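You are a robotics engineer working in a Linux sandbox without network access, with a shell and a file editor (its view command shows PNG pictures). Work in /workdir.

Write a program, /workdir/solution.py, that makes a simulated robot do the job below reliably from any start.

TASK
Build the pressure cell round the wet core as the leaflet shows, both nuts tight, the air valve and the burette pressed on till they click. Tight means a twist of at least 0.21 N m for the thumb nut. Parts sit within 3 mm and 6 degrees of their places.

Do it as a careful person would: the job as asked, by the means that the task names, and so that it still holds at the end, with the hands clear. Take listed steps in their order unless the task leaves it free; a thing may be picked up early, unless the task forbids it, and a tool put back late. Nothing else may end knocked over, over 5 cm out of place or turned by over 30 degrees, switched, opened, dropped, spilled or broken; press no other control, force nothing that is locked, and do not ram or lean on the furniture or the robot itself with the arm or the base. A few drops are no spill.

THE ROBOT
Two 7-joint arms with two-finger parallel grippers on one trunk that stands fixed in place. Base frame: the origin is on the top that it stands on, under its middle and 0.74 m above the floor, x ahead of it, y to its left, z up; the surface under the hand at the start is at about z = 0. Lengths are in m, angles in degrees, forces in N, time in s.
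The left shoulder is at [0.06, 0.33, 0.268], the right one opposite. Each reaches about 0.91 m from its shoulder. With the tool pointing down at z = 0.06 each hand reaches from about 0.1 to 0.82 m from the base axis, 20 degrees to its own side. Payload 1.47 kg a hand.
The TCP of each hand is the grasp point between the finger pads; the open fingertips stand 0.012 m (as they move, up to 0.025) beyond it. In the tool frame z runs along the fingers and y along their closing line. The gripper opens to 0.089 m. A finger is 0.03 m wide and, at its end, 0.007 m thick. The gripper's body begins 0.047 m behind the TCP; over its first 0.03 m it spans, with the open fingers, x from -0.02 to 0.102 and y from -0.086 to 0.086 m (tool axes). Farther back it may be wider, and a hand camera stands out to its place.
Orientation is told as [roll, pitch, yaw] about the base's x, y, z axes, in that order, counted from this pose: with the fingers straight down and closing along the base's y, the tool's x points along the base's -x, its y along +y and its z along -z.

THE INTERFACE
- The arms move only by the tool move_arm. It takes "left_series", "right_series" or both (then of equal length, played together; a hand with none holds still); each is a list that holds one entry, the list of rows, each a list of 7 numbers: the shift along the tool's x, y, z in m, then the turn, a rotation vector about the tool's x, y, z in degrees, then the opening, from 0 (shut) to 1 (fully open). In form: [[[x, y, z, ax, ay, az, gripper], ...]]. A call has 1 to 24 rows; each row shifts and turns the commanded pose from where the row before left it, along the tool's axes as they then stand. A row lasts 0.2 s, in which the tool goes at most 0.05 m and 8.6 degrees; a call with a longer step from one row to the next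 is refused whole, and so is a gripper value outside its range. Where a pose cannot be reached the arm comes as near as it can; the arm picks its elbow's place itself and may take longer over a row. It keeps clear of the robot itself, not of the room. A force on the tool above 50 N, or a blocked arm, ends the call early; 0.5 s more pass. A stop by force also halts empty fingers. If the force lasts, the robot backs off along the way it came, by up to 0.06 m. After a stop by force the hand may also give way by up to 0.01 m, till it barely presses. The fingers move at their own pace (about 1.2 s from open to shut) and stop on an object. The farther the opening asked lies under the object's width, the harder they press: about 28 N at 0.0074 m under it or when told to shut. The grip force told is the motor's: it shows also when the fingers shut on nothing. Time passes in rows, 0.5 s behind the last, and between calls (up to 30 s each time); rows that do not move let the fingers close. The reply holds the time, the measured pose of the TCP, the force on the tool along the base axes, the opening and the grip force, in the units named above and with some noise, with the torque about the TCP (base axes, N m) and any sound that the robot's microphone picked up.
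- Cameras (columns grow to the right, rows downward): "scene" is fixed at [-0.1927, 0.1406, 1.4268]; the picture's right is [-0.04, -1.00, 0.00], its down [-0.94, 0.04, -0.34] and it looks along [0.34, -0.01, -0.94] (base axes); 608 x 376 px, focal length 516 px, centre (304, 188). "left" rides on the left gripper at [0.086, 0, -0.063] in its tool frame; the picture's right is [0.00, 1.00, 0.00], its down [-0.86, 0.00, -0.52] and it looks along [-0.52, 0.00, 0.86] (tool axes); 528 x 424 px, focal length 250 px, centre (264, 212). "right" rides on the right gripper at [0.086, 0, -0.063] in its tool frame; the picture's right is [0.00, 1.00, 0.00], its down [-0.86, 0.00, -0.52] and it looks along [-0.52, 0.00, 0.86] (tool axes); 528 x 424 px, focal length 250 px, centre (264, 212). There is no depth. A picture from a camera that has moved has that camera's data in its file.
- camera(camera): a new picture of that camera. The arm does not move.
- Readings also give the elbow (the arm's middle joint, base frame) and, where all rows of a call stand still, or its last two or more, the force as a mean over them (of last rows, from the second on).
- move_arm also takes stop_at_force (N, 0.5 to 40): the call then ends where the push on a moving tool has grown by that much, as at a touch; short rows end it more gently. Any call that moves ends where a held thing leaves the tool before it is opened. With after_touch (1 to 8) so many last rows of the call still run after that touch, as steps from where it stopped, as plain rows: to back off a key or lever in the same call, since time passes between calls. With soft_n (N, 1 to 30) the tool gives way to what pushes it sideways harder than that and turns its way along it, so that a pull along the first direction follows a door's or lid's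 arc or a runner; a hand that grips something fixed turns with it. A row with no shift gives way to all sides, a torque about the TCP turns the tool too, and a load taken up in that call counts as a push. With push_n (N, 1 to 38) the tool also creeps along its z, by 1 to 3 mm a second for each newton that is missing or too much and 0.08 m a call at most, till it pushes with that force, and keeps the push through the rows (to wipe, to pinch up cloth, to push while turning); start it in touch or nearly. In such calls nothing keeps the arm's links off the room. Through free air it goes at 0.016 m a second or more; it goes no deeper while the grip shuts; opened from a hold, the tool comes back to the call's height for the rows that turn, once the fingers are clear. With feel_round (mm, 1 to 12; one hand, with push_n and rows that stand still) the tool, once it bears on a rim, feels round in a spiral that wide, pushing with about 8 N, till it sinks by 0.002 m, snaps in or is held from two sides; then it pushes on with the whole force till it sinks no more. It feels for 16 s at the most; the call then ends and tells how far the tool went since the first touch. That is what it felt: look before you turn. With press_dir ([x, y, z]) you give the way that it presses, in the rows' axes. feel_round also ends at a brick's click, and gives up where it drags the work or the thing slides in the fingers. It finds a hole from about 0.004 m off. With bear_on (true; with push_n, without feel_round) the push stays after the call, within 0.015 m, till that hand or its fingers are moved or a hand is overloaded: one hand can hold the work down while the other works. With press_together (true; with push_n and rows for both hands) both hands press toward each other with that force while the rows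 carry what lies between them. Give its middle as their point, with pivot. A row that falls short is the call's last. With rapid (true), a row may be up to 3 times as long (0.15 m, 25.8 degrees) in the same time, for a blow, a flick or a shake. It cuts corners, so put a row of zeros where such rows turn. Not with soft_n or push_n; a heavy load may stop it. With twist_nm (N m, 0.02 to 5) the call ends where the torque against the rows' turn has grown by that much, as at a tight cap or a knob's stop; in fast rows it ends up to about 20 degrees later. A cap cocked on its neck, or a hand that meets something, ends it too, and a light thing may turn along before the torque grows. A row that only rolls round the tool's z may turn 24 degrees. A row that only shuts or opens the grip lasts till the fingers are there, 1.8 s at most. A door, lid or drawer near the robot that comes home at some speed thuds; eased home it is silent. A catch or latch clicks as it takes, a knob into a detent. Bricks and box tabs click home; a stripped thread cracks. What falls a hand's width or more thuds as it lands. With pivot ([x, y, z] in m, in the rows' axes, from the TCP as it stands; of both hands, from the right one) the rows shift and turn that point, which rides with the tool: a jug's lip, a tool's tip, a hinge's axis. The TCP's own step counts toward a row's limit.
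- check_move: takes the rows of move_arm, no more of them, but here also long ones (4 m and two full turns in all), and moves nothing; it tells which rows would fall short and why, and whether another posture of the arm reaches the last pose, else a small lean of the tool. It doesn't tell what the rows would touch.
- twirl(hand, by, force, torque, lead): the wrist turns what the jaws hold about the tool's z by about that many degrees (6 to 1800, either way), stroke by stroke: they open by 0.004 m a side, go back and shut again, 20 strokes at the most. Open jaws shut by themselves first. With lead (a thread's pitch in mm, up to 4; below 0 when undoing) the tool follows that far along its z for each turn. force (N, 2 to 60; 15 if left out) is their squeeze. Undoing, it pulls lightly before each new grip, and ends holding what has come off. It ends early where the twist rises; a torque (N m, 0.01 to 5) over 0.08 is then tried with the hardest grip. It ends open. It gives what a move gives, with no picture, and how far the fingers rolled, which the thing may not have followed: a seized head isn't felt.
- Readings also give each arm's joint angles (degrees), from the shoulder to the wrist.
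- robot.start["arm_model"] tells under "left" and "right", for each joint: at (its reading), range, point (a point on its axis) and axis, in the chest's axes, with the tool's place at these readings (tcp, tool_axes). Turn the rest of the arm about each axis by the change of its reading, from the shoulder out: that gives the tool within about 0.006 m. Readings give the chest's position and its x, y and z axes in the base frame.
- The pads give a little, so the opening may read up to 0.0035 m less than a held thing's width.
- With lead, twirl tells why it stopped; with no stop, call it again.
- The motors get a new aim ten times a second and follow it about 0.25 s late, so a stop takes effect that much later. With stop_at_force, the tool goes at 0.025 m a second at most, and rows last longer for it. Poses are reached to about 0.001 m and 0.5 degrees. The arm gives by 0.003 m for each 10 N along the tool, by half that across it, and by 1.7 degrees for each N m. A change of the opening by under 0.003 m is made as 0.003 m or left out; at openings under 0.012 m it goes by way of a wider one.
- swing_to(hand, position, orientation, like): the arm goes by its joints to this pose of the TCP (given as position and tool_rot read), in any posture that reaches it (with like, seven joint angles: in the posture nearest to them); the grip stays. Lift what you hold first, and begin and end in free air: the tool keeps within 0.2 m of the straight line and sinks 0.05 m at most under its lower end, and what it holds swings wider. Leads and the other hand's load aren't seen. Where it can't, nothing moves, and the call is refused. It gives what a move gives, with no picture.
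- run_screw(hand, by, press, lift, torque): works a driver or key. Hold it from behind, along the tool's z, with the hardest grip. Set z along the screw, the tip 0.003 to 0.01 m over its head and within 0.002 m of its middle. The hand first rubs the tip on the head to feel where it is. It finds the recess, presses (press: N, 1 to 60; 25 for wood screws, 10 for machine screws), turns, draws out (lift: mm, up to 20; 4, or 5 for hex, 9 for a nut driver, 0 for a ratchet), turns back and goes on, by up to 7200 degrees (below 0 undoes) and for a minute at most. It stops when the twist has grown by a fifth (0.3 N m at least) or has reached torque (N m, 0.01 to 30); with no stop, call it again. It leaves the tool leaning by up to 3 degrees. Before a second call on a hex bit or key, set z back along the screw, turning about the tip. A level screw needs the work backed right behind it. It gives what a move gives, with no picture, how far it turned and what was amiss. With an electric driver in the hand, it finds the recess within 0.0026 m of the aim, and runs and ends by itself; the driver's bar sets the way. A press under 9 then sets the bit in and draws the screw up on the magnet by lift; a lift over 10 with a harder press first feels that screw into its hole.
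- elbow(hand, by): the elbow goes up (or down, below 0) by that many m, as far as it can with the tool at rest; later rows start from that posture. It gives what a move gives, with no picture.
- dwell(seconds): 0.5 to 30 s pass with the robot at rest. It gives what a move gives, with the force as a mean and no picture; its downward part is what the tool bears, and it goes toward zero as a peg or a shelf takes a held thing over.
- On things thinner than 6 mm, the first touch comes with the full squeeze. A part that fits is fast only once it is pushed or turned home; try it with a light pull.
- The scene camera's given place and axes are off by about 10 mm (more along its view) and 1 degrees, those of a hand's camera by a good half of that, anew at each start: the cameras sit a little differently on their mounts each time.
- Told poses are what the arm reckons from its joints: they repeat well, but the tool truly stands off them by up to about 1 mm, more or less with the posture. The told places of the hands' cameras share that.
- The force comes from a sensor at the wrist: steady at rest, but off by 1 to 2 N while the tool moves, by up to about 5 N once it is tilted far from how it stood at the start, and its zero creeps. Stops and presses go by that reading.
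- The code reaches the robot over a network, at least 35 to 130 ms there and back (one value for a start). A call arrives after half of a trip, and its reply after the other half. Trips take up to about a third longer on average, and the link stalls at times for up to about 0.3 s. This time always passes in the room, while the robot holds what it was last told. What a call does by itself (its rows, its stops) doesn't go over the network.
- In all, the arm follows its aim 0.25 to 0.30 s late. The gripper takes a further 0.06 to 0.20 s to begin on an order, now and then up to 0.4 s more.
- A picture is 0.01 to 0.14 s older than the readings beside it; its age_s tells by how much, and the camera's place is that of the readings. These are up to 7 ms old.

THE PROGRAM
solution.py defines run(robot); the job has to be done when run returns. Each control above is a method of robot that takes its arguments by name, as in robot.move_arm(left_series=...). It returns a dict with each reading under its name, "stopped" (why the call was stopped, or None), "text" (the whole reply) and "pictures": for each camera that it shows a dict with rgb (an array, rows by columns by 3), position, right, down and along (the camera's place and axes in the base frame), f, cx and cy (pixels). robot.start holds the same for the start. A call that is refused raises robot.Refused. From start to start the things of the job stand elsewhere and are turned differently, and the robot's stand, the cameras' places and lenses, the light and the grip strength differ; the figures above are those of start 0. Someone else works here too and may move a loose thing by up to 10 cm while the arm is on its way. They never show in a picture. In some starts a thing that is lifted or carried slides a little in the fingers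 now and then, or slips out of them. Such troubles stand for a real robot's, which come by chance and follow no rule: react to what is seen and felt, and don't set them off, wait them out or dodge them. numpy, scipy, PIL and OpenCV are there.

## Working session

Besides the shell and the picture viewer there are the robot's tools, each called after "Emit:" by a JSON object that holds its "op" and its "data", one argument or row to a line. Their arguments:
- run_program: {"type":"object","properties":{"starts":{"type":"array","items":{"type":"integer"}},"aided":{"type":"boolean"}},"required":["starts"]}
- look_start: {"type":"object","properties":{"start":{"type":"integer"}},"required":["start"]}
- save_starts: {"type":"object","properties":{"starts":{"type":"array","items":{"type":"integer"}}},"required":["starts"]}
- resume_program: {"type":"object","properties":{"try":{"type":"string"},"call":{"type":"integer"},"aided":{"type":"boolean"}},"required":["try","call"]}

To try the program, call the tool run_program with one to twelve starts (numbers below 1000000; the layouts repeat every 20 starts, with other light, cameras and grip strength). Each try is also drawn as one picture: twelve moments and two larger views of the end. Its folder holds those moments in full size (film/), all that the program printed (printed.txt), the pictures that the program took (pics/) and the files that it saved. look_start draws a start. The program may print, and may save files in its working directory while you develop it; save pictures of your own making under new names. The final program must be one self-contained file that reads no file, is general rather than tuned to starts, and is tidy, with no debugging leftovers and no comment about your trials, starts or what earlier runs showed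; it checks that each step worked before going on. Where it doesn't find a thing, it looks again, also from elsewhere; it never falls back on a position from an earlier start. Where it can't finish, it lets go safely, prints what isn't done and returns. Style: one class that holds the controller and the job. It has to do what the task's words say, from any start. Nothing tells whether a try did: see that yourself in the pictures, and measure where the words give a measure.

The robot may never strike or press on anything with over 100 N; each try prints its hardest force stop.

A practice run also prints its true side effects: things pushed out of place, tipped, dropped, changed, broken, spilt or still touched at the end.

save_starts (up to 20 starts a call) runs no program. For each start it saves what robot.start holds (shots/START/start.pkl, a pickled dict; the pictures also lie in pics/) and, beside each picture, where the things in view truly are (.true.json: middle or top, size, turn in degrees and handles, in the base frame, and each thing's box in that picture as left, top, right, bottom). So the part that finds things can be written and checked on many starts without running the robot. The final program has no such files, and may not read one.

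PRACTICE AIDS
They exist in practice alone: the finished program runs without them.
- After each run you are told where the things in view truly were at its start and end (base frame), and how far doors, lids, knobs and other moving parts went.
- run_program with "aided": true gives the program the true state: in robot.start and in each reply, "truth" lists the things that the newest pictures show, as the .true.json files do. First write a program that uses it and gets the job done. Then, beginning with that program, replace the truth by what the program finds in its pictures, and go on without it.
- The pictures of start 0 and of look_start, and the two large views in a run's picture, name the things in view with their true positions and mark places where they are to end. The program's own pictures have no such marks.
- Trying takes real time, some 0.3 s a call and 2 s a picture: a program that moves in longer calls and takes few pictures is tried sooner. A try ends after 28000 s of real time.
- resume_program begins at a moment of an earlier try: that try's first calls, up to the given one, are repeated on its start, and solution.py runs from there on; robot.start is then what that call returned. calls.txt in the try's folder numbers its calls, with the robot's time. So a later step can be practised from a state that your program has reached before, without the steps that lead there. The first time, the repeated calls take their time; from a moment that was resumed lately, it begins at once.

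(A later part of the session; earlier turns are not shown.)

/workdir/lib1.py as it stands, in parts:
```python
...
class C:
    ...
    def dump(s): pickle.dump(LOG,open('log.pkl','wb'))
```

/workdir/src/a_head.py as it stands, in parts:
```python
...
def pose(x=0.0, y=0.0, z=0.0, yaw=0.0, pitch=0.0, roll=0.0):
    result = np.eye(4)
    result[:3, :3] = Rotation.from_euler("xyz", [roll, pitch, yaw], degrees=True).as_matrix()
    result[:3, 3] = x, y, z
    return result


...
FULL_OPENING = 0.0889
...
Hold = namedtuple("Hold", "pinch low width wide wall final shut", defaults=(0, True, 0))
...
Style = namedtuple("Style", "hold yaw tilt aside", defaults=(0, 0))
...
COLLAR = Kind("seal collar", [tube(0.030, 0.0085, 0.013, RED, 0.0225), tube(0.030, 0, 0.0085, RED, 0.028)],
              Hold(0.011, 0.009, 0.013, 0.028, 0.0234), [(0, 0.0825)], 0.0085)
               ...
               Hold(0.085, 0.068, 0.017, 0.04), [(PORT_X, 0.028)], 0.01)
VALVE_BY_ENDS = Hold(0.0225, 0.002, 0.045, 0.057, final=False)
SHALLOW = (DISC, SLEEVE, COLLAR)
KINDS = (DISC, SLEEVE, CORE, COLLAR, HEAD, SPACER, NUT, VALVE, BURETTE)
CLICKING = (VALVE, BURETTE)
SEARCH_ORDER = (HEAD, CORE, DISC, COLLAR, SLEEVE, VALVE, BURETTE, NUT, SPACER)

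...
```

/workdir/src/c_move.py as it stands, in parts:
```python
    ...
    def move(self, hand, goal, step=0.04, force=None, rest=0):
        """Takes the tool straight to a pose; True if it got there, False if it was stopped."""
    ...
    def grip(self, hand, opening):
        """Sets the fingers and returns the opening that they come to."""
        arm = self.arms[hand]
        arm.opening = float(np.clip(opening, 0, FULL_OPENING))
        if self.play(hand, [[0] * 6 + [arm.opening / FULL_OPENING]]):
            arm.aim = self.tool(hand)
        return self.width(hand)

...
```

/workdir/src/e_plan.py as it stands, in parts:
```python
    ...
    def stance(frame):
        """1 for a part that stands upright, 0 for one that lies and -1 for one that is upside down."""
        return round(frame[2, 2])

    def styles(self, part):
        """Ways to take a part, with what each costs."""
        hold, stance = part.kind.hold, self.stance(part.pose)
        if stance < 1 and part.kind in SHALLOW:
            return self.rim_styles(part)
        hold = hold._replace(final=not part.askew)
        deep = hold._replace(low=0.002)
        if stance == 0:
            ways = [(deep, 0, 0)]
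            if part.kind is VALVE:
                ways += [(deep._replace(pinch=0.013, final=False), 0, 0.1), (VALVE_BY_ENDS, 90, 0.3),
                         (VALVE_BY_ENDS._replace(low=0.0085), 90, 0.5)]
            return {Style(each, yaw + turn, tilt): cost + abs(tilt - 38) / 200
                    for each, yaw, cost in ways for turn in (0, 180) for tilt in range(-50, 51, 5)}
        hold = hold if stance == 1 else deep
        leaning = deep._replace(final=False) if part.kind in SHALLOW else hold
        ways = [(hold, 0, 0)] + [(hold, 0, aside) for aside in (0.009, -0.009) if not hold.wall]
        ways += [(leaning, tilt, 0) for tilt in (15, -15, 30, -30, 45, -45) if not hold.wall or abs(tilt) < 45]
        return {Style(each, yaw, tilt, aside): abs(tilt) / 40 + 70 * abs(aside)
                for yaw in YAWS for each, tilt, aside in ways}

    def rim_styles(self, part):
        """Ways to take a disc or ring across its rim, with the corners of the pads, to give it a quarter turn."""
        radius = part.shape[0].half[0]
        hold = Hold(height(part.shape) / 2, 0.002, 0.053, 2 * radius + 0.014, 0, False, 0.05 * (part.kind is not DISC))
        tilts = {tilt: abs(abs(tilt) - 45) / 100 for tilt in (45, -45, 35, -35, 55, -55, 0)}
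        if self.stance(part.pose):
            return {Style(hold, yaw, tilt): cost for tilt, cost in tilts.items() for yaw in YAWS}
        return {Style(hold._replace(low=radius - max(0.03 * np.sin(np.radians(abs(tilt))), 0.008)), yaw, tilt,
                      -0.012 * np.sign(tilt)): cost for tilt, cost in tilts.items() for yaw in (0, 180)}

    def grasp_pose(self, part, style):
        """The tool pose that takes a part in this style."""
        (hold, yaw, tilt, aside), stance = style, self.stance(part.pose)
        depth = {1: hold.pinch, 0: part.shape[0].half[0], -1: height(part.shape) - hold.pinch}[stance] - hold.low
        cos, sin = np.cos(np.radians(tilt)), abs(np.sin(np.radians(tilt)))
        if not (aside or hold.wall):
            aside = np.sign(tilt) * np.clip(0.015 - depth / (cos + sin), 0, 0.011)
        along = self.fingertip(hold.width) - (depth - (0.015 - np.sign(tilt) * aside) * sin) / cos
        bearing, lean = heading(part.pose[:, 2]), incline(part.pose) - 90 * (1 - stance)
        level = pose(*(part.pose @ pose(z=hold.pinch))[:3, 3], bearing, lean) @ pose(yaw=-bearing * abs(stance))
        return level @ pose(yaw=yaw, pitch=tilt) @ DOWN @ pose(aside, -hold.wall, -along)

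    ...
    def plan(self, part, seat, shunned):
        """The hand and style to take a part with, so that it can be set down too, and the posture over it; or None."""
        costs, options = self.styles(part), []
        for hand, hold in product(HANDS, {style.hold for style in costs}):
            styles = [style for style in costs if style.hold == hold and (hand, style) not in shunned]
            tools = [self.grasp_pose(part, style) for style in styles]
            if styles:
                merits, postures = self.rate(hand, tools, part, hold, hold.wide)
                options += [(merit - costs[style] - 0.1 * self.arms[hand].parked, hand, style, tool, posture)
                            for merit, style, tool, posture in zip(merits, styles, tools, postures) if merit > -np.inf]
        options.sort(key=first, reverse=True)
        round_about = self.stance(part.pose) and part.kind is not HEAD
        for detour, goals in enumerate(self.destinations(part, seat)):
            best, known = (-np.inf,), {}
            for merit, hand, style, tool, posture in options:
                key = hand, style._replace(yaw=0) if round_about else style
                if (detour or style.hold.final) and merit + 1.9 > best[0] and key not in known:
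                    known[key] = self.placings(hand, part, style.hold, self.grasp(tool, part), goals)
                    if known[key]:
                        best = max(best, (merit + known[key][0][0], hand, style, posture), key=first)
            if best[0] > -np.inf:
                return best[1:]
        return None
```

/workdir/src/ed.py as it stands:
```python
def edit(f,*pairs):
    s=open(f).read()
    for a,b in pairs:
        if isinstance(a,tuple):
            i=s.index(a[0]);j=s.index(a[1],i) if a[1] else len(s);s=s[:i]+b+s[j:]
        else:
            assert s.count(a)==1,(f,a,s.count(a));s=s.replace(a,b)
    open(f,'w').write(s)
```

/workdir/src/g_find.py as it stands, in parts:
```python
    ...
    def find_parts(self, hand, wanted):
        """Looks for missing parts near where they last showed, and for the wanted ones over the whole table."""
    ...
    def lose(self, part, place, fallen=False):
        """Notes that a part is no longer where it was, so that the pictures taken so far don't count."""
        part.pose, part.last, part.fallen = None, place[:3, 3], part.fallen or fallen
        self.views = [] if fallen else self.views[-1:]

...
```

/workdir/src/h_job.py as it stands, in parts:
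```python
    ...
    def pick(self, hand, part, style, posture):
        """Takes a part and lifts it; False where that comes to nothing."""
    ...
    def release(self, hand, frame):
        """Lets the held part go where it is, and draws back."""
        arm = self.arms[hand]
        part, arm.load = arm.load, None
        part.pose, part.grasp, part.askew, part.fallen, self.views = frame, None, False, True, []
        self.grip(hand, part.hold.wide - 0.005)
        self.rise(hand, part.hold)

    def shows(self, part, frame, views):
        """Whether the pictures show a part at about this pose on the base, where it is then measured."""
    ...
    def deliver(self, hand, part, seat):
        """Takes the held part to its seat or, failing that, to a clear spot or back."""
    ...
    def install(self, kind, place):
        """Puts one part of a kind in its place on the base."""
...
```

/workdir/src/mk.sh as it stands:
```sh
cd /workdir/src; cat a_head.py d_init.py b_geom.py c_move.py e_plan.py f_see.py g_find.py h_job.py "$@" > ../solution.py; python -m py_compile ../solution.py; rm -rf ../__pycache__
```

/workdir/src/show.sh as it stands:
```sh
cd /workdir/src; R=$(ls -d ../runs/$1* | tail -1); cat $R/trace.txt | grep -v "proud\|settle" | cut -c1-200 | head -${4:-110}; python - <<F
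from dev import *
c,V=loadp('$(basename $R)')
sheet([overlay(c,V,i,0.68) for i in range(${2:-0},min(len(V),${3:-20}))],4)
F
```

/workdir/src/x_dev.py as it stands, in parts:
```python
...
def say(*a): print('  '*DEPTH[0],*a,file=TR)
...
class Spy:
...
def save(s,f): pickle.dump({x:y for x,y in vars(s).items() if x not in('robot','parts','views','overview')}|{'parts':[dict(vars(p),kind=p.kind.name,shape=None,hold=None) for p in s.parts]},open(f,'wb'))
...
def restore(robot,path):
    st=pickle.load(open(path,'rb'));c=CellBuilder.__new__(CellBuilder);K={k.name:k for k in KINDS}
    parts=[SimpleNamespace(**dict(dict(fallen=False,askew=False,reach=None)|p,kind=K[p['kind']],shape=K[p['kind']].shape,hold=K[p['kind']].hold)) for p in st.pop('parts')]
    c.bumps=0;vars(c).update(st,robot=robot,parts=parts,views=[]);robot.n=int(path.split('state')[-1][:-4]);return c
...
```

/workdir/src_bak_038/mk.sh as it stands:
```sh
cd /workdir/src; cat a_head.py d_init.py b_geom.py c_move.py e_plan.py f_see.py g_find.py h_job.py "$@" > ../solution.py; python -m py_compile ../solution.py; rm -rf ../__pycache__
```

View /workdir/v/m.png

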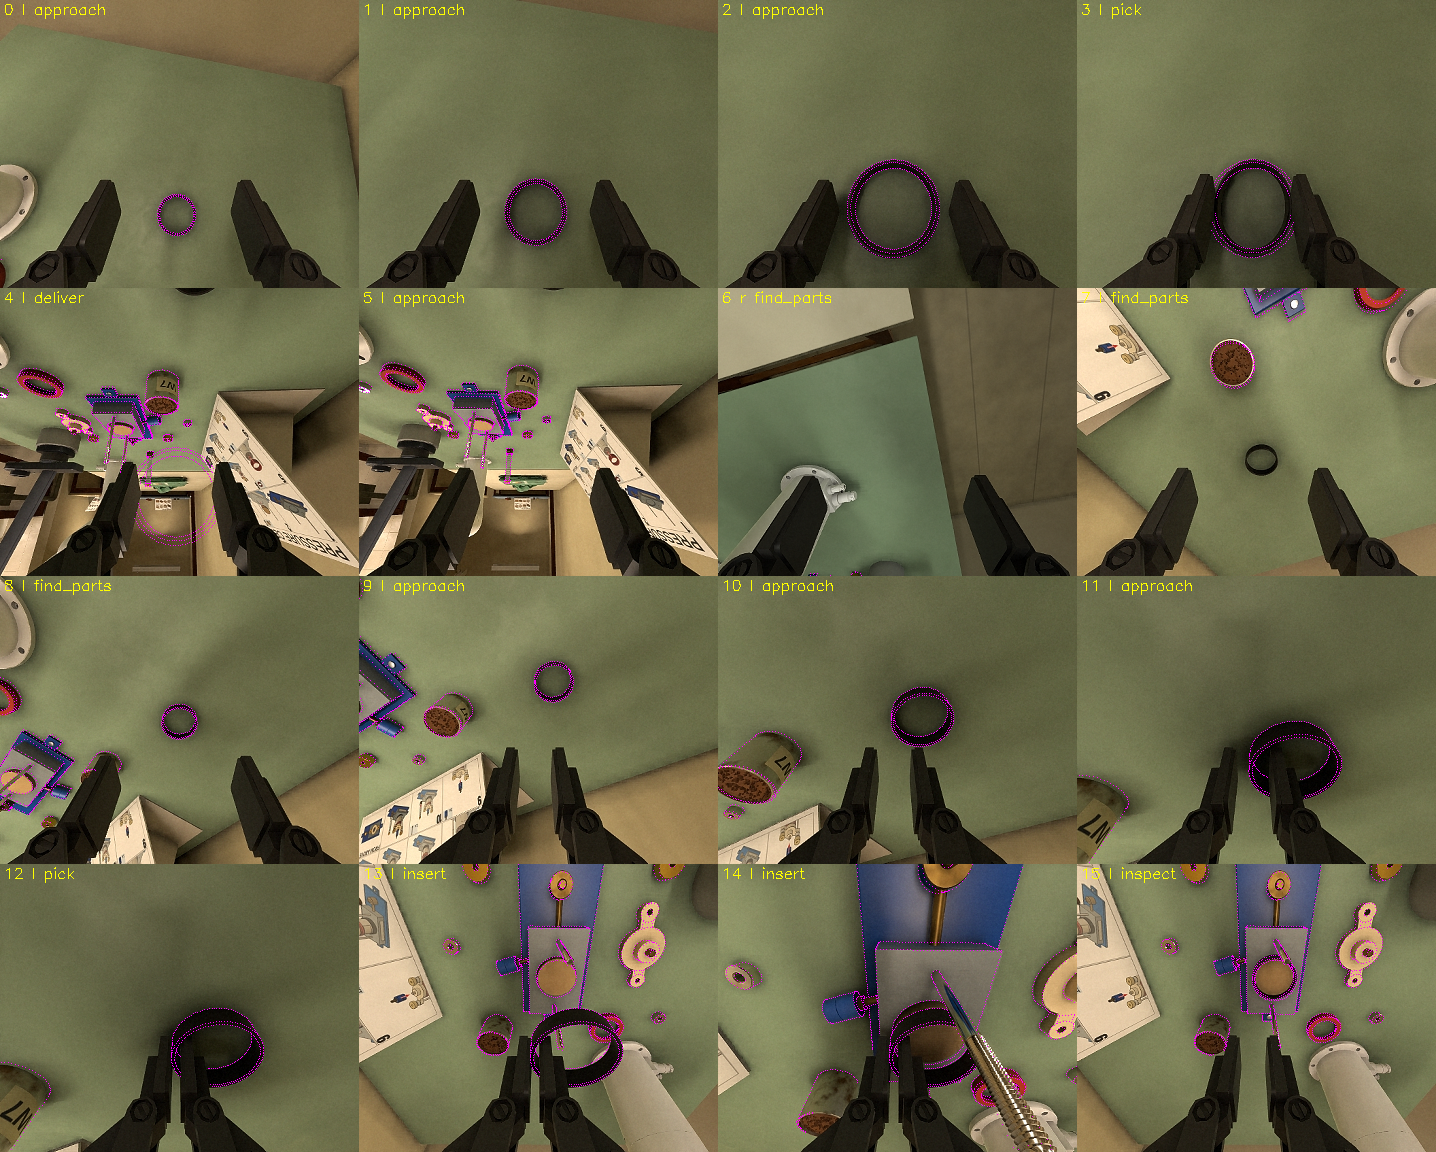

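```bash
cd /workdir/src; python - <<'E'
from ed import edit
edit('a_head.py',
('''VALVE_BY_ENDS = Hold(0.0225, 0.002, 0.045, 0.057, final=False)
''','''VALVE_BY_ENDS = Hold(0.0225, 0.002, 0.045, 0.057, final=False)
COLLAR_FROM_BELOW = Hold(0.002, 0.0055, 0.004, 0.02, 0.0285, final=False)
# Not a grip: one finger closes on the top of a disc or ring that stands on its edge, and pushes it over.
TOPPLE = Hold(0.006, 0.045, 0.075, FULL_OPENING, 0.031, final=False, shut=0.02)
'''))
edit('e_plan.py',
('''        if stance < 1 and part.kind in SHALLOW:
            return self.rim_styles(part)
''','''        if self.on_edge(part):
            return {Style(TOPPLE._replace(wall=face * side * TOPPLE.wall), 180 + 90 * side, tilt): abs(tilt) / 40
                    for face in ((1,) if part.kind is COLLAR else (1, -1)) for side in (1, -1)
                    for tilt in range(-30, 31, 15)}
        if stance < 0 and part.kind is COLLAR:
            return {Style(COLLAR_FROM_BELOW, yaw, tilt, 0.011 * np.sign(tilt)): abs(tilt - 45) / 100
                    for yaw in YAWS for tilt in (35, 45, 55, -35)}
'''),
(('    def rim_styles(','    def grasp_pose('),''),
('''    def styles(self, part):
''','''    def on_edge(self, part):
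        return part.kind in SHALLOW and self.stance(part.pose) == 0

    def styles(self, part):
'''),
('''        round_about = ''','''        if options and self.on_edge(part):
            return itemgetter(1, 2, 4)(options[0])
        round_about = '''))
edit('h_job.py',
('''        self.grip(hand, part.hold.wide - 0.005)
''','''        self.grip(hand, part.hold.wide - 0.005)
        if frame is not None and self.on_edge(part):
            self.move(hand, arm.aim @ pose(z=-0.02), 0.005)
'''))
E
cat > x_exp.py <<'E'
def run(robot):
    robot=Spy(robot);c=restore(robot,'/workdir/runs/041_start256/state84.pkl')
    try:
        p=[p for p in c.parts if p.kind is COLLAR][0];seat=c.base@pose(0,0,0.0825)
        h,st,q=c.plan(p,seat,set());c.pick(h,p,st,q);c.deliver(h,p,seat)
        # make it stand on edge, lip side first: pretend it is upside down
        p.pose=pose(*p.pose[:2,3],0.013,roll=180)
        global COLLAR_FROM_BELOW
        keep=COLLAR_FROM_BELOW;COLLAR_FROM_BELOW=keep._replace(wall=0.026,width=0.008,wide=0.024)
        h,st,q=c.plan(p,seat,set());c.pick(h,p,st,q);c.deliver(h,p,seat);COLLAR_FROM_BELOW=keep
        save(c,'state%d.pkl'%robot.n)
        P=p.pose;c.lose(p,P,True);c.find_parts(h,[p]);say('FOUND',p.pose.round(3).tolist(),P.round(3).tolist())
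        p.pose=P;h,st,q=c.plan(p,seat,set());c.pick(h,p,st,q);save(c,'state%d.pkl'%robot.n)
        c.find_parts(h,[p]);say('FOUND',p.pose.round(3).tolist())
    except Exception: traceback.print_exc()
    pickle.dump(PICS,open('pics.pkl','wb'))
E
sh mk.sh x_dev.py x_exp.py
```

```text
(no output)
```

Emit:
{"op": "resume_program", "data": {
  "try": "041_start256",
  "call": 84
}}

```text
start 256: the program ran to its end; ended at 238 s after 65 calls; force stops 0; side effects: none; picture: runs/045_start256/film.png
truly, at the start (base frame, m): seal sleeve middle [0.351, 0.389, 0.008], turned 86.0 degrees; wet core middle [0.315, 0.233, 0.025], turned 152.0 degrees; seal collar middle [0.112, 0.231, 0.007], turned 66.0 degrees; cell head middle [0.091, 0.087, 0.018], turned -82.0 degrees; spacer middle [0.02, 0.208, 0.005], turned -63.0 degrees; spacer middle [0.365, 0.086, 0.005], turned -94.0 degrees; air valve middle [0.277, 0.109, 0.011], turned 7.0 degrees; burette middle [0.234, -0.173, 0.064], turned 155.0 degrees; thumb nut middle [0.312, -0.002, 0.008], turned 169.0 degrees; thumb nut middle [0.091, -0.007, 0.008], turned 99.0 degrees; leaflet middle [0.521, 0.004, 0.133], turned -87.0 degrees
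truly, at the end (base frame, m): porous disc middle [0.215, 0.12, 0.036], turned -167.0 degrees; seal sleeve middle [0.351, 0.389, 0.008], turned 86.0 degrees; wet core middle [0.315, 0.233, 0.025], turned 152.0 degrees; seal collar middle [0.258, -0.094, 0.007], turned 55.0 degrees; cell head middle [0.091, 0.087, 0.018], turned -82.0 degrees; spacer middle [0.02, 0.208, 0.005], turned -63.0 degrees; spacer middle [0.365, 0.086, 0.005], turned -94.0 degrees; air valve middle [0.277, 0.109, 0.011], turned 7.0 degrees; burette middle [0.234, -0.173, 0.064], turned 155.0 degrees; thumb nut middle [0.312, -0.002, 0.008], turned 169.0 degrees; thumb nut middle [0.091, -0.007, 0.008], turned 99.0 degrees; leaflet middle [0.521, 0.004, 0.133], turned -87.0 degrees
```

```bash
sh /workdir/src/show.sh 045 5 25
```

```text
 plan (seal collar,P[0.2149 0.1201 0.0825]/0,0) = (left,S(w0.013,low0.002,90,-30,0),[ 73 -44   0 158  -9  95 -16])
 > pick (left,seal collar,S(w0.013,low0.002,90,-30,0),[ 73 -44   0 158  -9  95 -16]) t=130 #84 w=1
   > approach (left,seal collar,S(w0.013,low0.002,90,-30,0),[ 73 -44   0 158  -9  95 -16]) t=130 #84 w=1
     measure (seal collar,(view0)) P[0.1115 0.2299 0.    ]/0 0.8221
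     measure (seal collar,(view0,view1)) P[0.1114 0.2303 0.    ]/0 0.9356
     #91 move_arm {'stop_at_force': 8} [0.135, 0.2186, 0.0307] [0.0, -30.1, 90.0] w 0.0275 F [0.1, -0.1, 0.3] M [0.01, 0.05, 0.03] {}
     measure (seal collar,(view1,view2)) P[0.1113 0.2306 0.    ]/0 0.8912
     #93 move_arm {'stop_at_force': 8} [0.1351, 0.2184, 0.0309] [0.0, -30.0, 89.9] w 0.0275 F [0.2, -0.5, 0.2] M [0.05, 0.06, 0.03] {}
   < approach True
   measure (seal collar,(view3)) P[0.1105 0.2306 0.    ]/0 0.4298
 < pick True
 > deliver (left,seal collar,P[0.2149 0.1201 0.0825]/0) t=146 #96 w=22
   load view4 shift [ 4.44 -0.02 -5.35] turn [-0.1 -1.4  0. ]
   #101 move_arm {'stop_at_force': 4} [0.3779, 0.1455, 0.0313] [-0.4, -28.7, 75.1] w 0.0102 F [-0.2, -0.4, 0.5] M [0.05, 0.04, 0.04] {'stopped': 'stopped in row 9 (left hand): the force on th'}
   > release (left,P[0.356 0.156 0.   ]/0) t=153 #101 w=34
 plan (seal collar,P[0.2149 0.1201 0.0825]/0,0) = (right,S(w0.008,low0.0055,300,55,0.011),[  41   12    0  120   68   60 -122])
 > pick (right,seal collar,S(w0.008,low0.0055,300,55,0.011),[  41   12    0  120   68   60 -122]) t=156 #103 w=39
   > approach (right,seal collar,S(w0.008,low0.0055,300,55,0.011),[  41   12    0  120   68   60 -122]) t=156 #103 w=39
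     measure (seal collar,(view5)) P[0.3563 0.1559 0.013 ]/0 0.6794
     measure (seal collar,(view5,view6)) P[0.3564 0.1558 0.013 ]/0 0.6099
     #111 move_arm {'stop_at_force': 8} [0.3399, 0.1331, 0.0324] [-0.3, 55.0, -60.3] w 0.0237 F [0.4, 0.1, 0.0] M [0.0, 0.04, 0.06] {}
     measure (seal collar,(view6,view7)) P[0.3566 0.1559 0.013 ]/0 0.4253
     #113 move_arm {'stop_at_force': 8} [0.3397, 0.133, 0.0325] [-0.3, 55.0, -60.3] w 0.0237 F [0.3, 0.2, -0.1] M [0.01, 0.03, 0.05] {}
   < approach True
   measure (seal collar,(view8)) P[0.3566 0.156  0.013 ]/0 0.1788
 < pick True
 > deliver (right,seal collar,P[0.2149 0.1201 0.0825]/0) t=178 #116 w=71
   load view9 shift [ 2.03  0.04 -5.53] turn [-0.   1.1  0. ]
   #122 move_arm {'stop_at_force': 4} [0.2526, -0.1073, 0.0376] [0.3, -36.1, -30.5] w 0.0083 F [0.0, 0.3, 0.5] M [0.0, 0.03, 0.01] {'stopped': 'stopped in row 10 (right hand): the force on '}
   > release (right,P[ 0.2784 -0.0927  0.03  ]/90) t=187 #122 w=90
 lose (seal collar,P[ 0.2784 -0.0927  0.03  ]/90,True) = None
 > find_parts (right,(seal collar)) t=192 #125 w=95
   search ['seal collar'] 0 (0,None) 
   search ['seal collar'] 0 (0,None) askew
   search ['seal collar'] 1 (0.5385,P[ 0.2933 -0.1014  0.03  ]/90) 
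   search ['seal collar'] 1 (0.4795,P[ 0.2903 -0.1016  0.0256]/82) askew
   search ['seal collar'] 2 (0.5924,P[ 0.2936 -0.1014  0.03  ]/90) 
   search ['seal collar'] 2 (0.581,P[ 0.2936 -0.1012  0.0295]/89) askew
   search ['seal collar'] 3 (0.5974,P[ 0.2936 -0.1012  0.03  ]/90) 
   search ['seal collar'] 3 (0.6137,P[ 0.2936 -0.1012  0.0297]/89) askew
 FOUND [[-0.0, -0.471, -0.882, 0.294], [0.0, -0.882, 0.471, -0.101], [-1.0, 0.0, 0.0, 0.03], [0.0, 0.0, 0.0, 1.0]] [[0.0, 0.5, 0.866, 0.278], [-0.0, 0.866, -0.5, -0.093], [-1.0, 0.0, 0.0, 0.03], [0.0,
 plan (seal collar,P[0.2149 0.1201 0.0825]/0,0) = (right,S(w0.075,low0.045,270,0,0),[ 52 -31   0 143   0  67  -8])
 > pick (right,seal collar,S(w0.075,low0.045,270,0,0),[ 52 -31   0 143   0  67  -8]) t=206 #131 w=121
   > approach (right,seal collar,S(w0.075,low0.045,270,0,0),[ 52 -31   0 143   0  67  -8]) t=206 #131 w=121
     measure (seal collar,(view13)) P[ 0.2825 -0.095   0.03  ]/90 0.5635
     measure (seal collar,(view13,view14)) P[ 0.2822 -0.0954  0.03  ]/90 0.6637
     #138 move_arm {'stop_at_force': 8} [0.2597, -0.0845, 0.0618] [0.2, -0.1, -117.6] w 0.089 F [0.2, 0.2, 0.2] M [-0.02, 0.03, 0.01] {}
     measure (seal collar,(view14,view15)) P[ 0.2818 -0.096   0.03  ]/90 0.593
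     #140 move_arm {'stop_at_force': 8} [0.2597, -0.0845, 0.062] [0.2, 0.0, -117.6] w 0.089 F [0.4, 0.3, 0.1] M [-0.05, 0.06, 0.0] {}
   < approach True
   lose (seal collar,P[ 0.2818 -0.096   0.03  ]/90) = None
 < pick False
 > find_parts (right,(seal collar)) t=225 #143 w=148
   search ['seal collar'] 0 (0,None) 
   search ['seal collar'] 0 (0,None) askew
   search ['seal collar'] 1 (0.4358,P[ 0.258  -0.0931  0.013 ]/0) 
   search ['seal collar'] 1 (0.4023,P[ 0.2545 -0.0937 -0.0085]/13) askew
   search ['seal collar'] 2 (0.4944,P[ 0.2581 -0.0934  0.013 ]/0) 
   search ['seal collar'] 2 (0.4505,P[ 0.2579 -0.0929 -0.0076]/2) askew
   search ['seal collar'] 3 (0.4993,P[ 0.2578 -0.0936  0.013 ]/0) 
   search ['seal collar'] 3 (0.4158,P[ 0.2566 -0.0948 -0.0037]/13) askew
 FOUND [[1.0, 0.0, 0.0, 0.258], [0.0, -1.0, -0.0, -0.094], [0.0, 0.0, -1.0, 0.013], [0.0, 0.0, 0.0, 1.0]]
```

View /workdir/v/m.png

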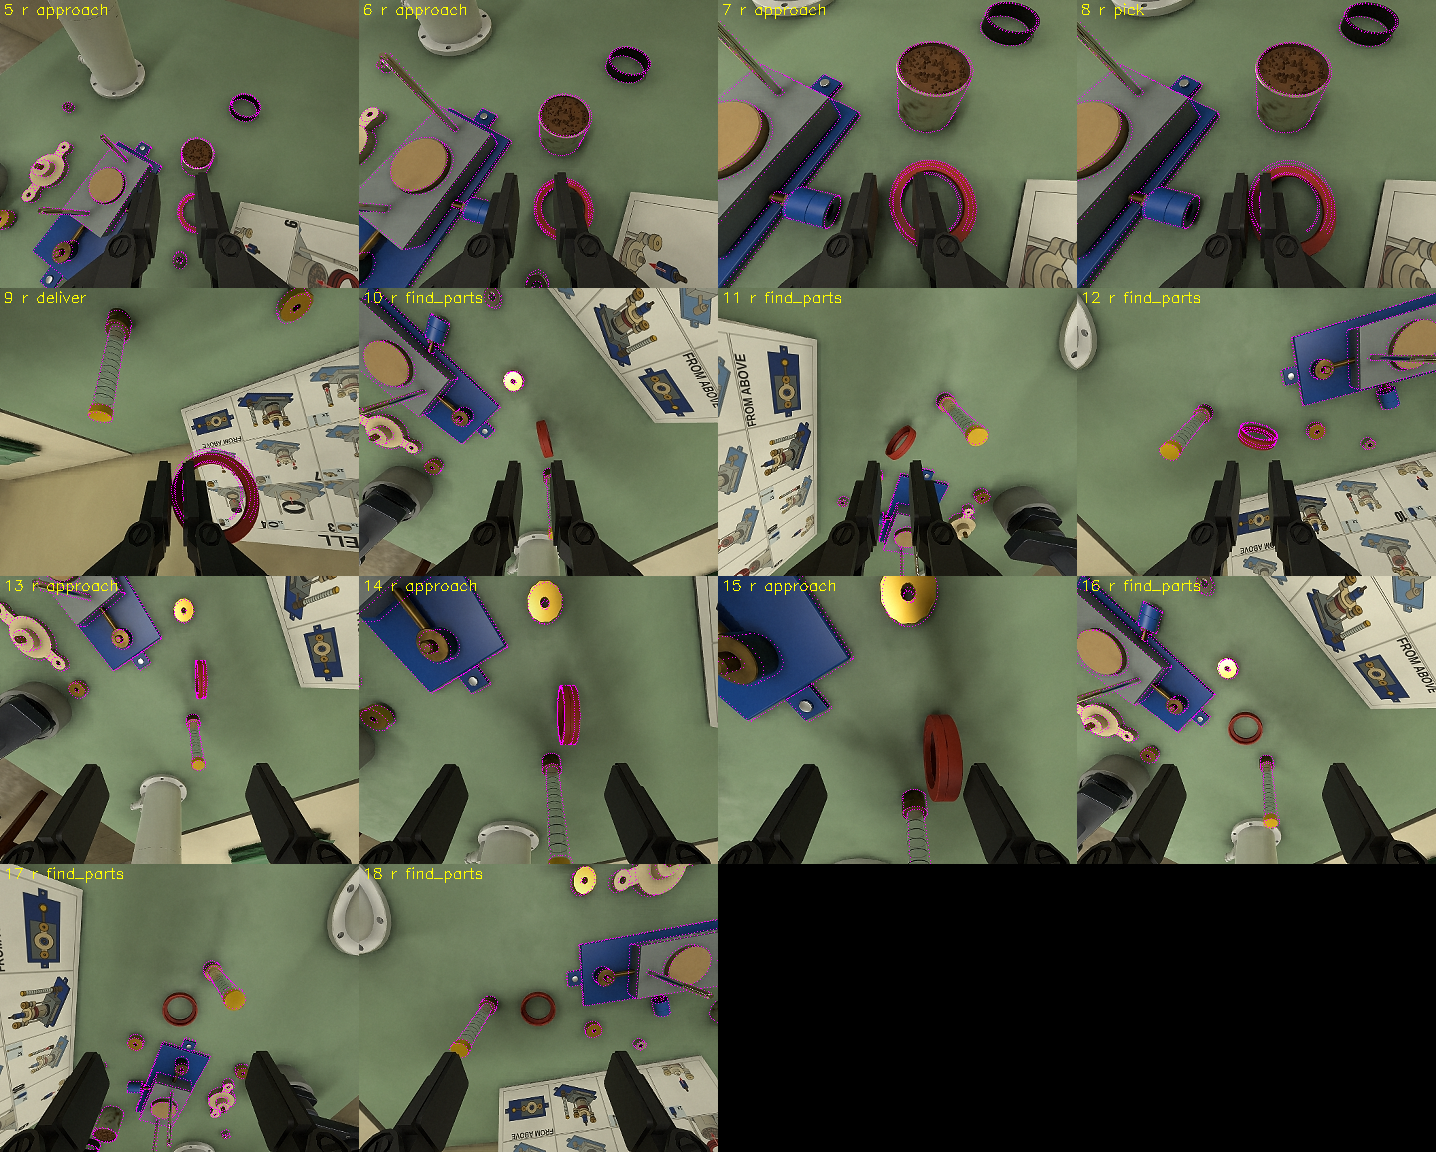

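```bash
cd /workdir/src; ls ../runs/045_start256; tail -3 ../runs/045_start256/calls.txt; cat > x_exp.py <<'E'
def run(robot):
    robot=Spy(robot);c=restore(robot,'/workdir/runs/045_start256/state143.pkl')
    try:
        for k in KINDS[1:4]: c.install(k,pose(0,0,k.seats[0][1]))
    except Exception: traceback.print_exc()
    pickle.dump(PICS,open('pics.pkl','wb'))
E
sh mk.sh x_dev.py x_exp.py
```

```text
calls.txt
film
film.png
pics
pics.pkl
printed.txt
solution.py
state125.pkl
state143.pkl
trace.txt
147 231.4 s camera
148 238.2 s swing_to
149 238.3 s camera
```

Emit:
{"op": "resume_program", "data": {
  "try": "045_start256",
  "call": 143
}}

```text
start 256: the program did not end by itself; ended at 310 s after 59 calls; force stops 0; side effects: pc core is still touched; picture: runs/046_start256/film.png
truly, at the start (base frame, m): seal sleeve middle [0.351, 0.389, 0.008], turned 86.0 degrees; wet core middle [0.315, 0.233, 0.025], turned 152.0 degrees; seal collar middle [0.112, 0.231, 0.007], turned 66.0 degrees; cell head middle [0.091, 0.087, 0.018], turned -82.0 degrees; spacer middle [0.02, 0.208, 0.005], turned -63.0 degrees; spacer middle [0.365, 0.086, 0.005], turned -94.0 degrees; air valve middle [0.277, 0.109, 0.011], turned 7.0 degrees; burette middle [0.234, -0.173, 0.064], turned 155.0 degrees; thumb nut middle [0.312, -0.002, 0.008], turned 169.0 degrees; thumb nut middle [0.091, -0.007, 0.008], turned 99.0 degrees; leaflet middle [0.521, 0.004, 0.133], turned -87.0 degrees
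truly, at the end (base frame, m): porous disc middle [0.215, 0.12, 0.036], turned -167.0 degrees; seal sleeve middle [0.215, 0.121, 0.042], turned 26.0 degrees; wet core middle [0.316, 0.232, 0.198], turned 152.0 degrees; seal collar middle [0.258, -0.094, 0.007], turned 55.0 degrees; cell head middle [0.091, 0.087, 0.018], turned -82.0 degrees; spacer middle [0.02, 0.208, 0.005], turned -63.0 degrees; spacer middle [0.365, 0.086, 0.005], turned -94.0 degrees; air valve middle [0.277, 0.109, 0.011], turned 7.0 degrees; burette middle [0.234, -0.173, 0.064], turned 155.0 degrees; thumb nut middle [0.312, -0.002, 0.008], turned 169.0 degrees; thumb nut middle [0.091, -0.007, 0.008], turned 99.0 degrees; leaflet middle [0.521, 0.004, 0.133], turned -87.0 degrees
```

```bash
sh /workdir/src/show.sh 046 17 41 200 | sed -n '/install (seal collar/,$p'; grep -m1 -A9 "install (seal sleeve" /workdir/runs/046*/trace.txt
```

```text
 > install (seal sleeve,P[0.    0.    0.034]/0) t=225 #143 w=126
   > find_parts (left,(seal sleeve)) t=225 #143 w=126
     search ['seal collar'] 0 (0,None) 
     search ['seal collar'] 0 (0,None) askew
     search ['seal collar'] 1 (0.4624,P[ 0.2568 -0.0954  0.013 ]/0) 
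     search ['seal collar'] 1 (0.3594,P[ 0.2602 -0.1013  0.0047]/8) askew
     search ['seal collar'] 2 (0.4631,P[ 0.2567 -0.0945  0.013 ]/0) 
     search ['seal collar'] 2 (0.3974,P[ 0.2572 -0.0946 -0.0066]/6) askew
     search ['seal collar'] 3 (0.4605,P[ 0.2572 -0.0943  0.013 ]/0) 
     search ['seal collar'] 3 (0.4384,P[ 0.2572 -0.0948 -0.0086]/1) askewTraceback (most recent call last):
  File "<stdin>", line 2, in <module>
  File "/workdir/src/dev.py", line 41, in loadp
    P=pickle.load(open(d+'/pics.pkl','rb'));s=int(d.split('start')[-1])%20
                  ~~~~^^^^^^^^^^^^^^^^^^^^
FileNotFoundError: [Errno 2] No such file or directory: '/workdir/runs/046_start256/pics.pkl'
```

View /workdir/v/m.png

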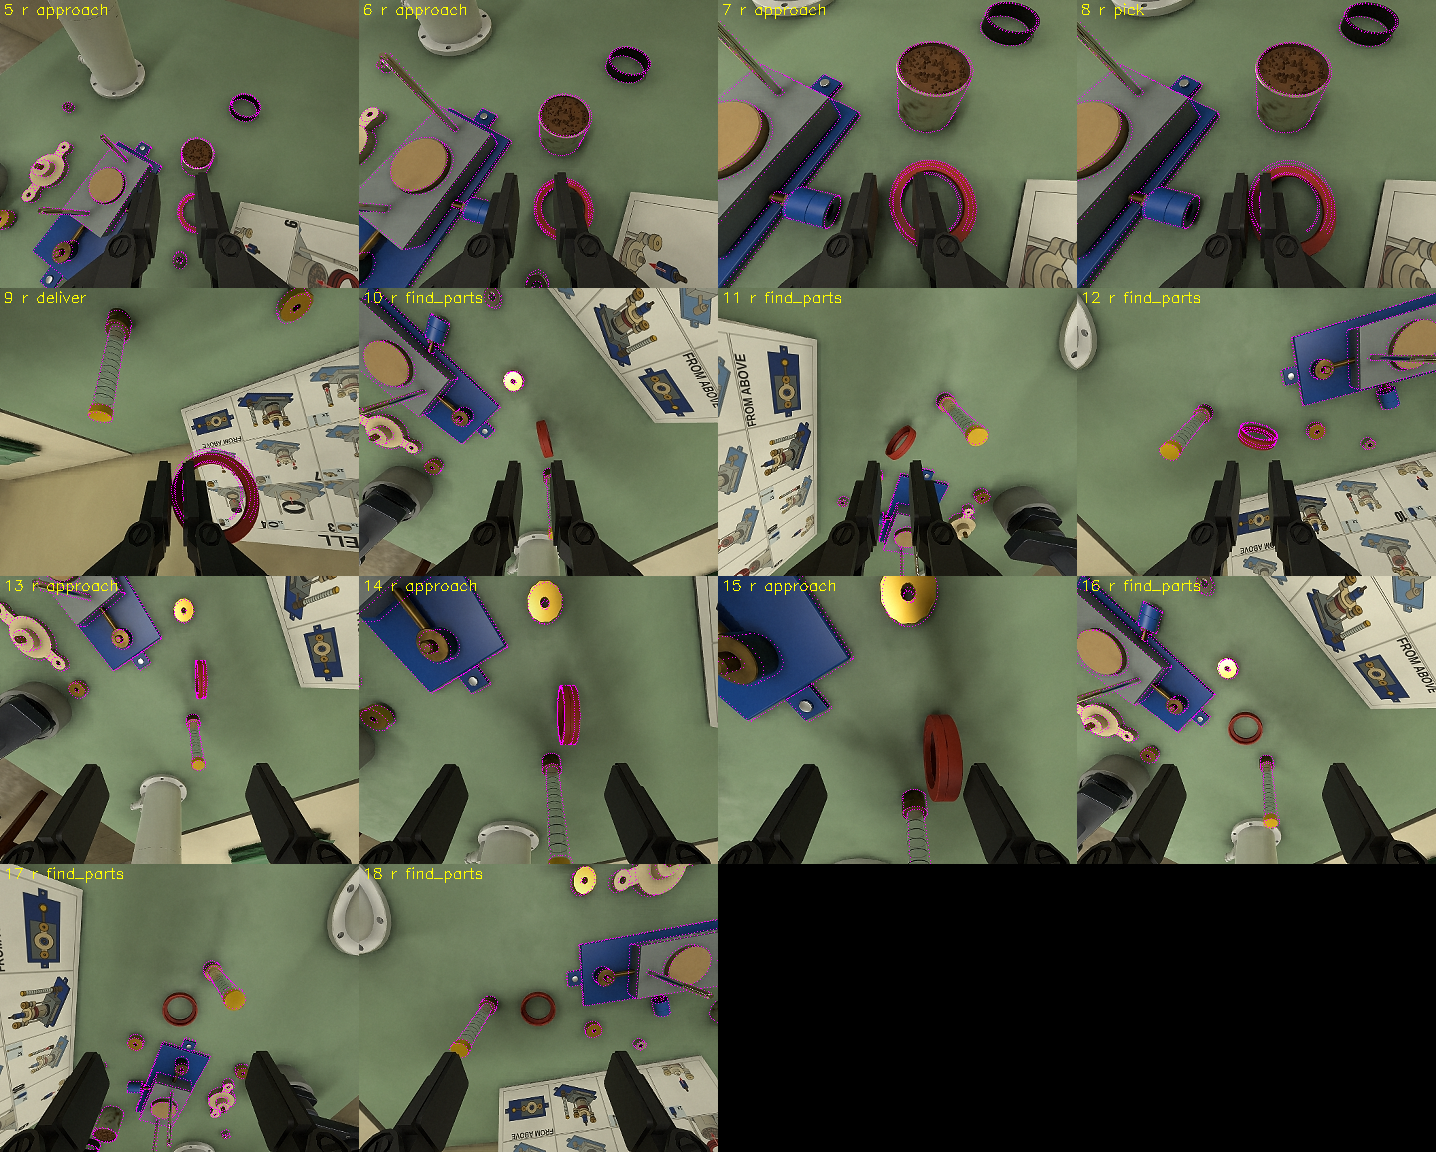

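```bash
cd /workdir/runs/046_start256; ls; cat printed.txt; tail -22 trace.txt | cut -c1-220; tail -5 calls.txt; uptime; free -m; df -h /workdir | tail -1
```

```text
calls.txt
film
film.png
pics
printed.txt
solution.py
state143.pkl
state189.pkl
trace.txt
       #186 move_arm {'stop_at_force': 4} [0.2412, 0.1206, 0.0675] [0.0, 0.0, 90.1] w 0.0067 F [0.7, -0.4, 0.6] M [0.01, 0.06, 0.0] {'stopped': 'stopped in row 9 (left hand): the force on th'}
       proud -0.4 side [-0.4   0.81]
       proud -0.4 side [-0.4   0.81]
     < insert P[0.2146 0.1199 0.0345]/0
     > release (left,P[0.2146 0.1199 0.0345]/0) t=289 #186 w=228
     > inspect (left,seal sleeve,P[0.2146 0.1199 0.0345]/0) t=292 #188 w=231
       match 0.36
       measure (seal sleeve,(view9)) P[0.2146 0.1201 0.0345]/0 0.7419
 > install (wet core,P[0.    0.    0.041]/0) t=292 #189 w=233
   > find_parts (left,(wet core)) t=292 #189 w=233
   plan (wet core,P[0.2149 0.1201 0.041 ]/0,0) = (right,S(330,0,0),[ 66  30   0  77   0  73 -84])
   > pick (right,wet core,S(330,0,0),[ 66  30   0  77   0  73 -84]) t=292 #189 w=234
     > approach (right,wet core,S(330,0,0),[ 66  30   0  77   0  73 -84]) t=292 #189 w=234
       measure (wet core,(view10)) P[0.3145 0.2329 0.    ]/0 0.8214
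       measure (wet core,(view10,view11)) P[0.3147 0.2323 0.    ]/0 0.8311
       #197 move_arm {'stop_at_force': 8} [0.3147, 0.2328, 0.0461] [0.0, 0.2, -29.8] w 0.0669 F [0.1, 0.0, -0.2] M [0.0, 0.01, -0.01] {}
       measure (wet core,(view11,view12)) P[0.3153 0.2319 0.    ]/0 0.7138
       #199 move_arm {'stop_at_force': 8} [0.3147, 0.2329, 0.0464] [0.0, 0.2, -29.8] w 0.0669 F [0.4, 0.0, 0.1] M [0.01, 0.04, -0.01] {}
     < approach True
     measure (wet core,(view13)) P[0.3154 0.232  0.    ]/0 0.7076
   < pick True
   > deliver (right,wet core,P[0.2149 0.1201 0.041 ]/0) t=310 #202 w=261
198 304.6 s camera
199 305.9 s move_arm
200 307.8 s move_arm
201 307.9 s camera
202 310.4 s move_arm
 23:49:15 up 14:32,  0 users,  load average: 0.17, 0.07, 0.02
               total        used        free      shared  buff/cache   available
Mem:            3984         350        3559          13         297        3634
Swap:              0           0           0
/dev/vda        252G  9.2G   72G  12% /
```

```bash
cd /workdir/runs; ls -la --time-style=full-iso 046_start256 045_start256 | cut -c20-; ls -la --time-style=full-iso 046_start256/pics | tail -3; ls -la --time-style=full-iso ../solution.py; ps aux | head -20; dmesg 2>/dev/null | tail -5
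```

```text
t agent    4096 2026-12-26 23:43:24.961490991 +0000 .
t agent    4096 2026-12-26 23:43:58.673492602 +0000 ..
t agent    2882 1970-01-01 00:00:00.000000000 +0000 calls.txt
t agent    4096 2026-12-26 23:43:24.945490990 +0000 film
t agent 1478437 1970-01-01 00:00:00.000000000 +0000 film.png
t agent    4096 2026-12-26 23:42:57.746413816 +0000 pics
t agent 6274650 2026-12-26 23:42:59.765293935 +0000 pics.pkl
t agent       0 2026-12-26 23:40:10.309452886 +0000 printed.txt
t agent   85977 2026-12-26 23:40:09.789278771 +0000 solution.py
t agent  144400 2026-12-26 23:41:46.008887759 +0000 state125.pkl
t agent  144292 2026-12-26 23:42:38.877631080 +0000 state143.pkl
t agent    5042 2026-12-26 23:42:59.761489786 +0000 trace.txt



t agent    4096 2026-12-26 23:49:03.809507190 +0000 .
t agent    4096 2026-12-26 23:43:58.673492602 +0000 ..
t agent    3979 1970-01-01 00:00:00.000000000 +0000 calls.txt
t agent    4096 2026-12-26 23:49:03.773507188 +0000 film
t agent 1468739 1970-01-01 00:00:00.000000000 +0000 film.png
t agent    4096 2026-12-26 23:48:16.364316723 +0000 pics
t agent       0 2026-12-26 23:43:59.280969680 +0000 printed.txt
t agent   85228 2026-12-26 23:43:58.679744814 +0000 solution.py
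t agent  144338 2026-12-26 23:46:05.333498658 +0000 state143.pkl
t agent  144395 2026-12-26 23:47:52.363147099 +0000 state189.pkl
t agent    4634 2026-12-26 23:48:20.489505119 +0000 trace.txt
-rw-r--r-- 1 agent agent 297929 1970-01-01 00:00:00.000000000 +0000 233_right.png
-rw-r--r-- 1 agent agent    194 1970-01-01 00:00:00.000000000 +0000 236_right.json
-rw-r--r-- 1 agent agent 297040 1970-01-01 00:00:00.000000000 +0000 236_right.png
-rw-r--r-- 1 agent agent 85228 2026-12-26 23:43:46.673492029 +0000 ../solution.py
USER       PID %CPU %MEM    VSZ   RSS TTY      STAT START   TIME COMMAND
root         1  0.5  0.3  66628 14336 ?        S<Ll 09:17   4:58 /process_api --firecracker-init --addr 0.0.0.0:2024 --max-ws-buffer-size 32768 --block-local-connections --log-vsock-port 5002 --control-vsock-port 5001 --listen-vsock-port 2024 --tcp-readiness-only --auth-required
root         2  0.0  0.0      0     0 ?        S    09:17   0:00 [kthreadd]
root         3  0.0  0.0      0     0 ?        S    09:17   0:00 [pool_workqueue_release]
root         4  0.0  0.0      0     0 ?        I<   09:17   0:00 [kworker/R-rcu_gp]
root         5  0.0  0.0      0     0 ?        I<   09:17   0:00 [kworker/R-sync_wq]
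root         6  0.0  0.0      0     0 ?        I<   09:17   0:00 [kworker/R-kvfree_rcu_reclaim]
root         7  0.0  0.0      0     0 ?        I<   09:17   0:00 [kworker/R-slub_flushwq]
root         8  0.0  0.0      0     0 ?        I<   09:17   0:00 [kworker/R-netns]
root        10  0.0  0.0      0     0 ?        I<   09:17   0:00 [kworker/0:0H-kblockd]
root        13  0.0  0.0      0     0 ?        I<   09:17   0:00 [kworker/R-mm_percpu_wq]
root        14  0.0  0.0      0     0 ?        S    09:17   0:00 [ksoftirqd/0]
root        15  0.0  0.0      0     0 ?        I    09:17   0:09 [rcu_preempt]
root        16  0.0  0.0      0     0 ?        S    09:17   0:00 [rcu_exp_par_gp_kthread_worker/0]
root        17  0.0  0.0      0     0 ?        S    09:17   0:00 [rcu_exp_gp_kthread_worker]
root        18  0.0  0.0      0     0 ?        S    09:17   0:00 [migration/0]
root        19  0.0  0.0      0     0 ?        I<   09:17   0:00 [kworker/R-vmap_drain]
root        20  0.0  0.0      0     0 ?        I<   09:17   0:00 [kworker/R-vmap_drain_helpers]
root        21  0.0  0.0      0     0 ?        S    09:17   0:00 [cpuhp/0]
root        22  0.0  0.0      0     0 ?        S    09:17   0:00 [cpuhp/1]
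```

```bash
cd /workdir/src; cat > x_exp.py <<'E'
import faulthandler;faulthandler.enable(open('fault.txt','w'))
def run(robot):
    robot=Spy(robot);c=restore(robot,'/workdir/runs/046_start256/state189.pkl')
    try:
        for k in KINDS[2:4]: c.install(k,pose(0,0,k.seats[0][1]))
    except BaseException: say(traceback.format_exc())
    pickle.dump(PICS,open('pics.pkl','wb'))
E
sh mk.sh x_dev.py x_exp.py
```

```text
(no output)
```

Emit:
{"op": "resume_program", "data": {
  "try": "046_start256",
  "call": 189
}}

```text
start 256: the program ran to its end; ended at 427 s after 96 calls; force stops 0; side effects: none; picture: runs/047_start256/film.png
truly, at the start (base frame, m): seal sleeve middle [0.351, 0.389, 0.008], turned 86.0 degrees; wet core middle [0.315, 0.233, 0.025], turned 152.0 degrees; seal collar middle [0.112, 0.231, 0.007], turned 66.0 degrees; cell head middle [0.091, 0.087, 0.018], turned -82.0 degrees; spacer middle [0.02, 0.208, 0.005], turned -63.0 degrees; spacer middle [0.365, 0.086, 0.005], turned -94.0 degrees; air valve middle [0.277, 0.109, 0.011], turned 7.0 degrees; burette middle [0.234, -0.173, 0.064], turned 155.0 degrees; thumb nut middle [0.312, -0.002, 0.008], turned 169.0 degrees; thumb nut middle [0.091, -0.007, 0.008], turned 99.0 degrees; leaflet middle [0.521, 0.004, 0.133], turned -87.0 degrees
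truly, at the end (base frame, m): seal sleeve middle [0.215, 0.121, 0.042], turned 26.0 degrees; wet core middle [0.215, 0.121, 0.066], turned 92.0 degrees; seal collar middle [0.215, 0.121, 0.089], turned -160.0 degrees; cell head middle [0.091, 0.087, 0.018], turned -82.0 degrees; spacer middle [0.02, 0.208, 0.005], turned -63.0 degrees; spacer middle [0.365, 0.086, 0.005], turned -94.0 degrees; air valve middle [0.277, 0.109, 0.011], turned 7.0 degrees; burette middle [0.234, -0.173, 0.064], turned 155.0 degrees; thumb nut middle [0.312, -0.002, 0.008], turned 169.0 degrees; thumb nut middle [0.091, -0.007, 0.008], turned 99.0 degrees; leaflet middle [0.521, 0.004, 0.133], turned -87.0 degrees
```

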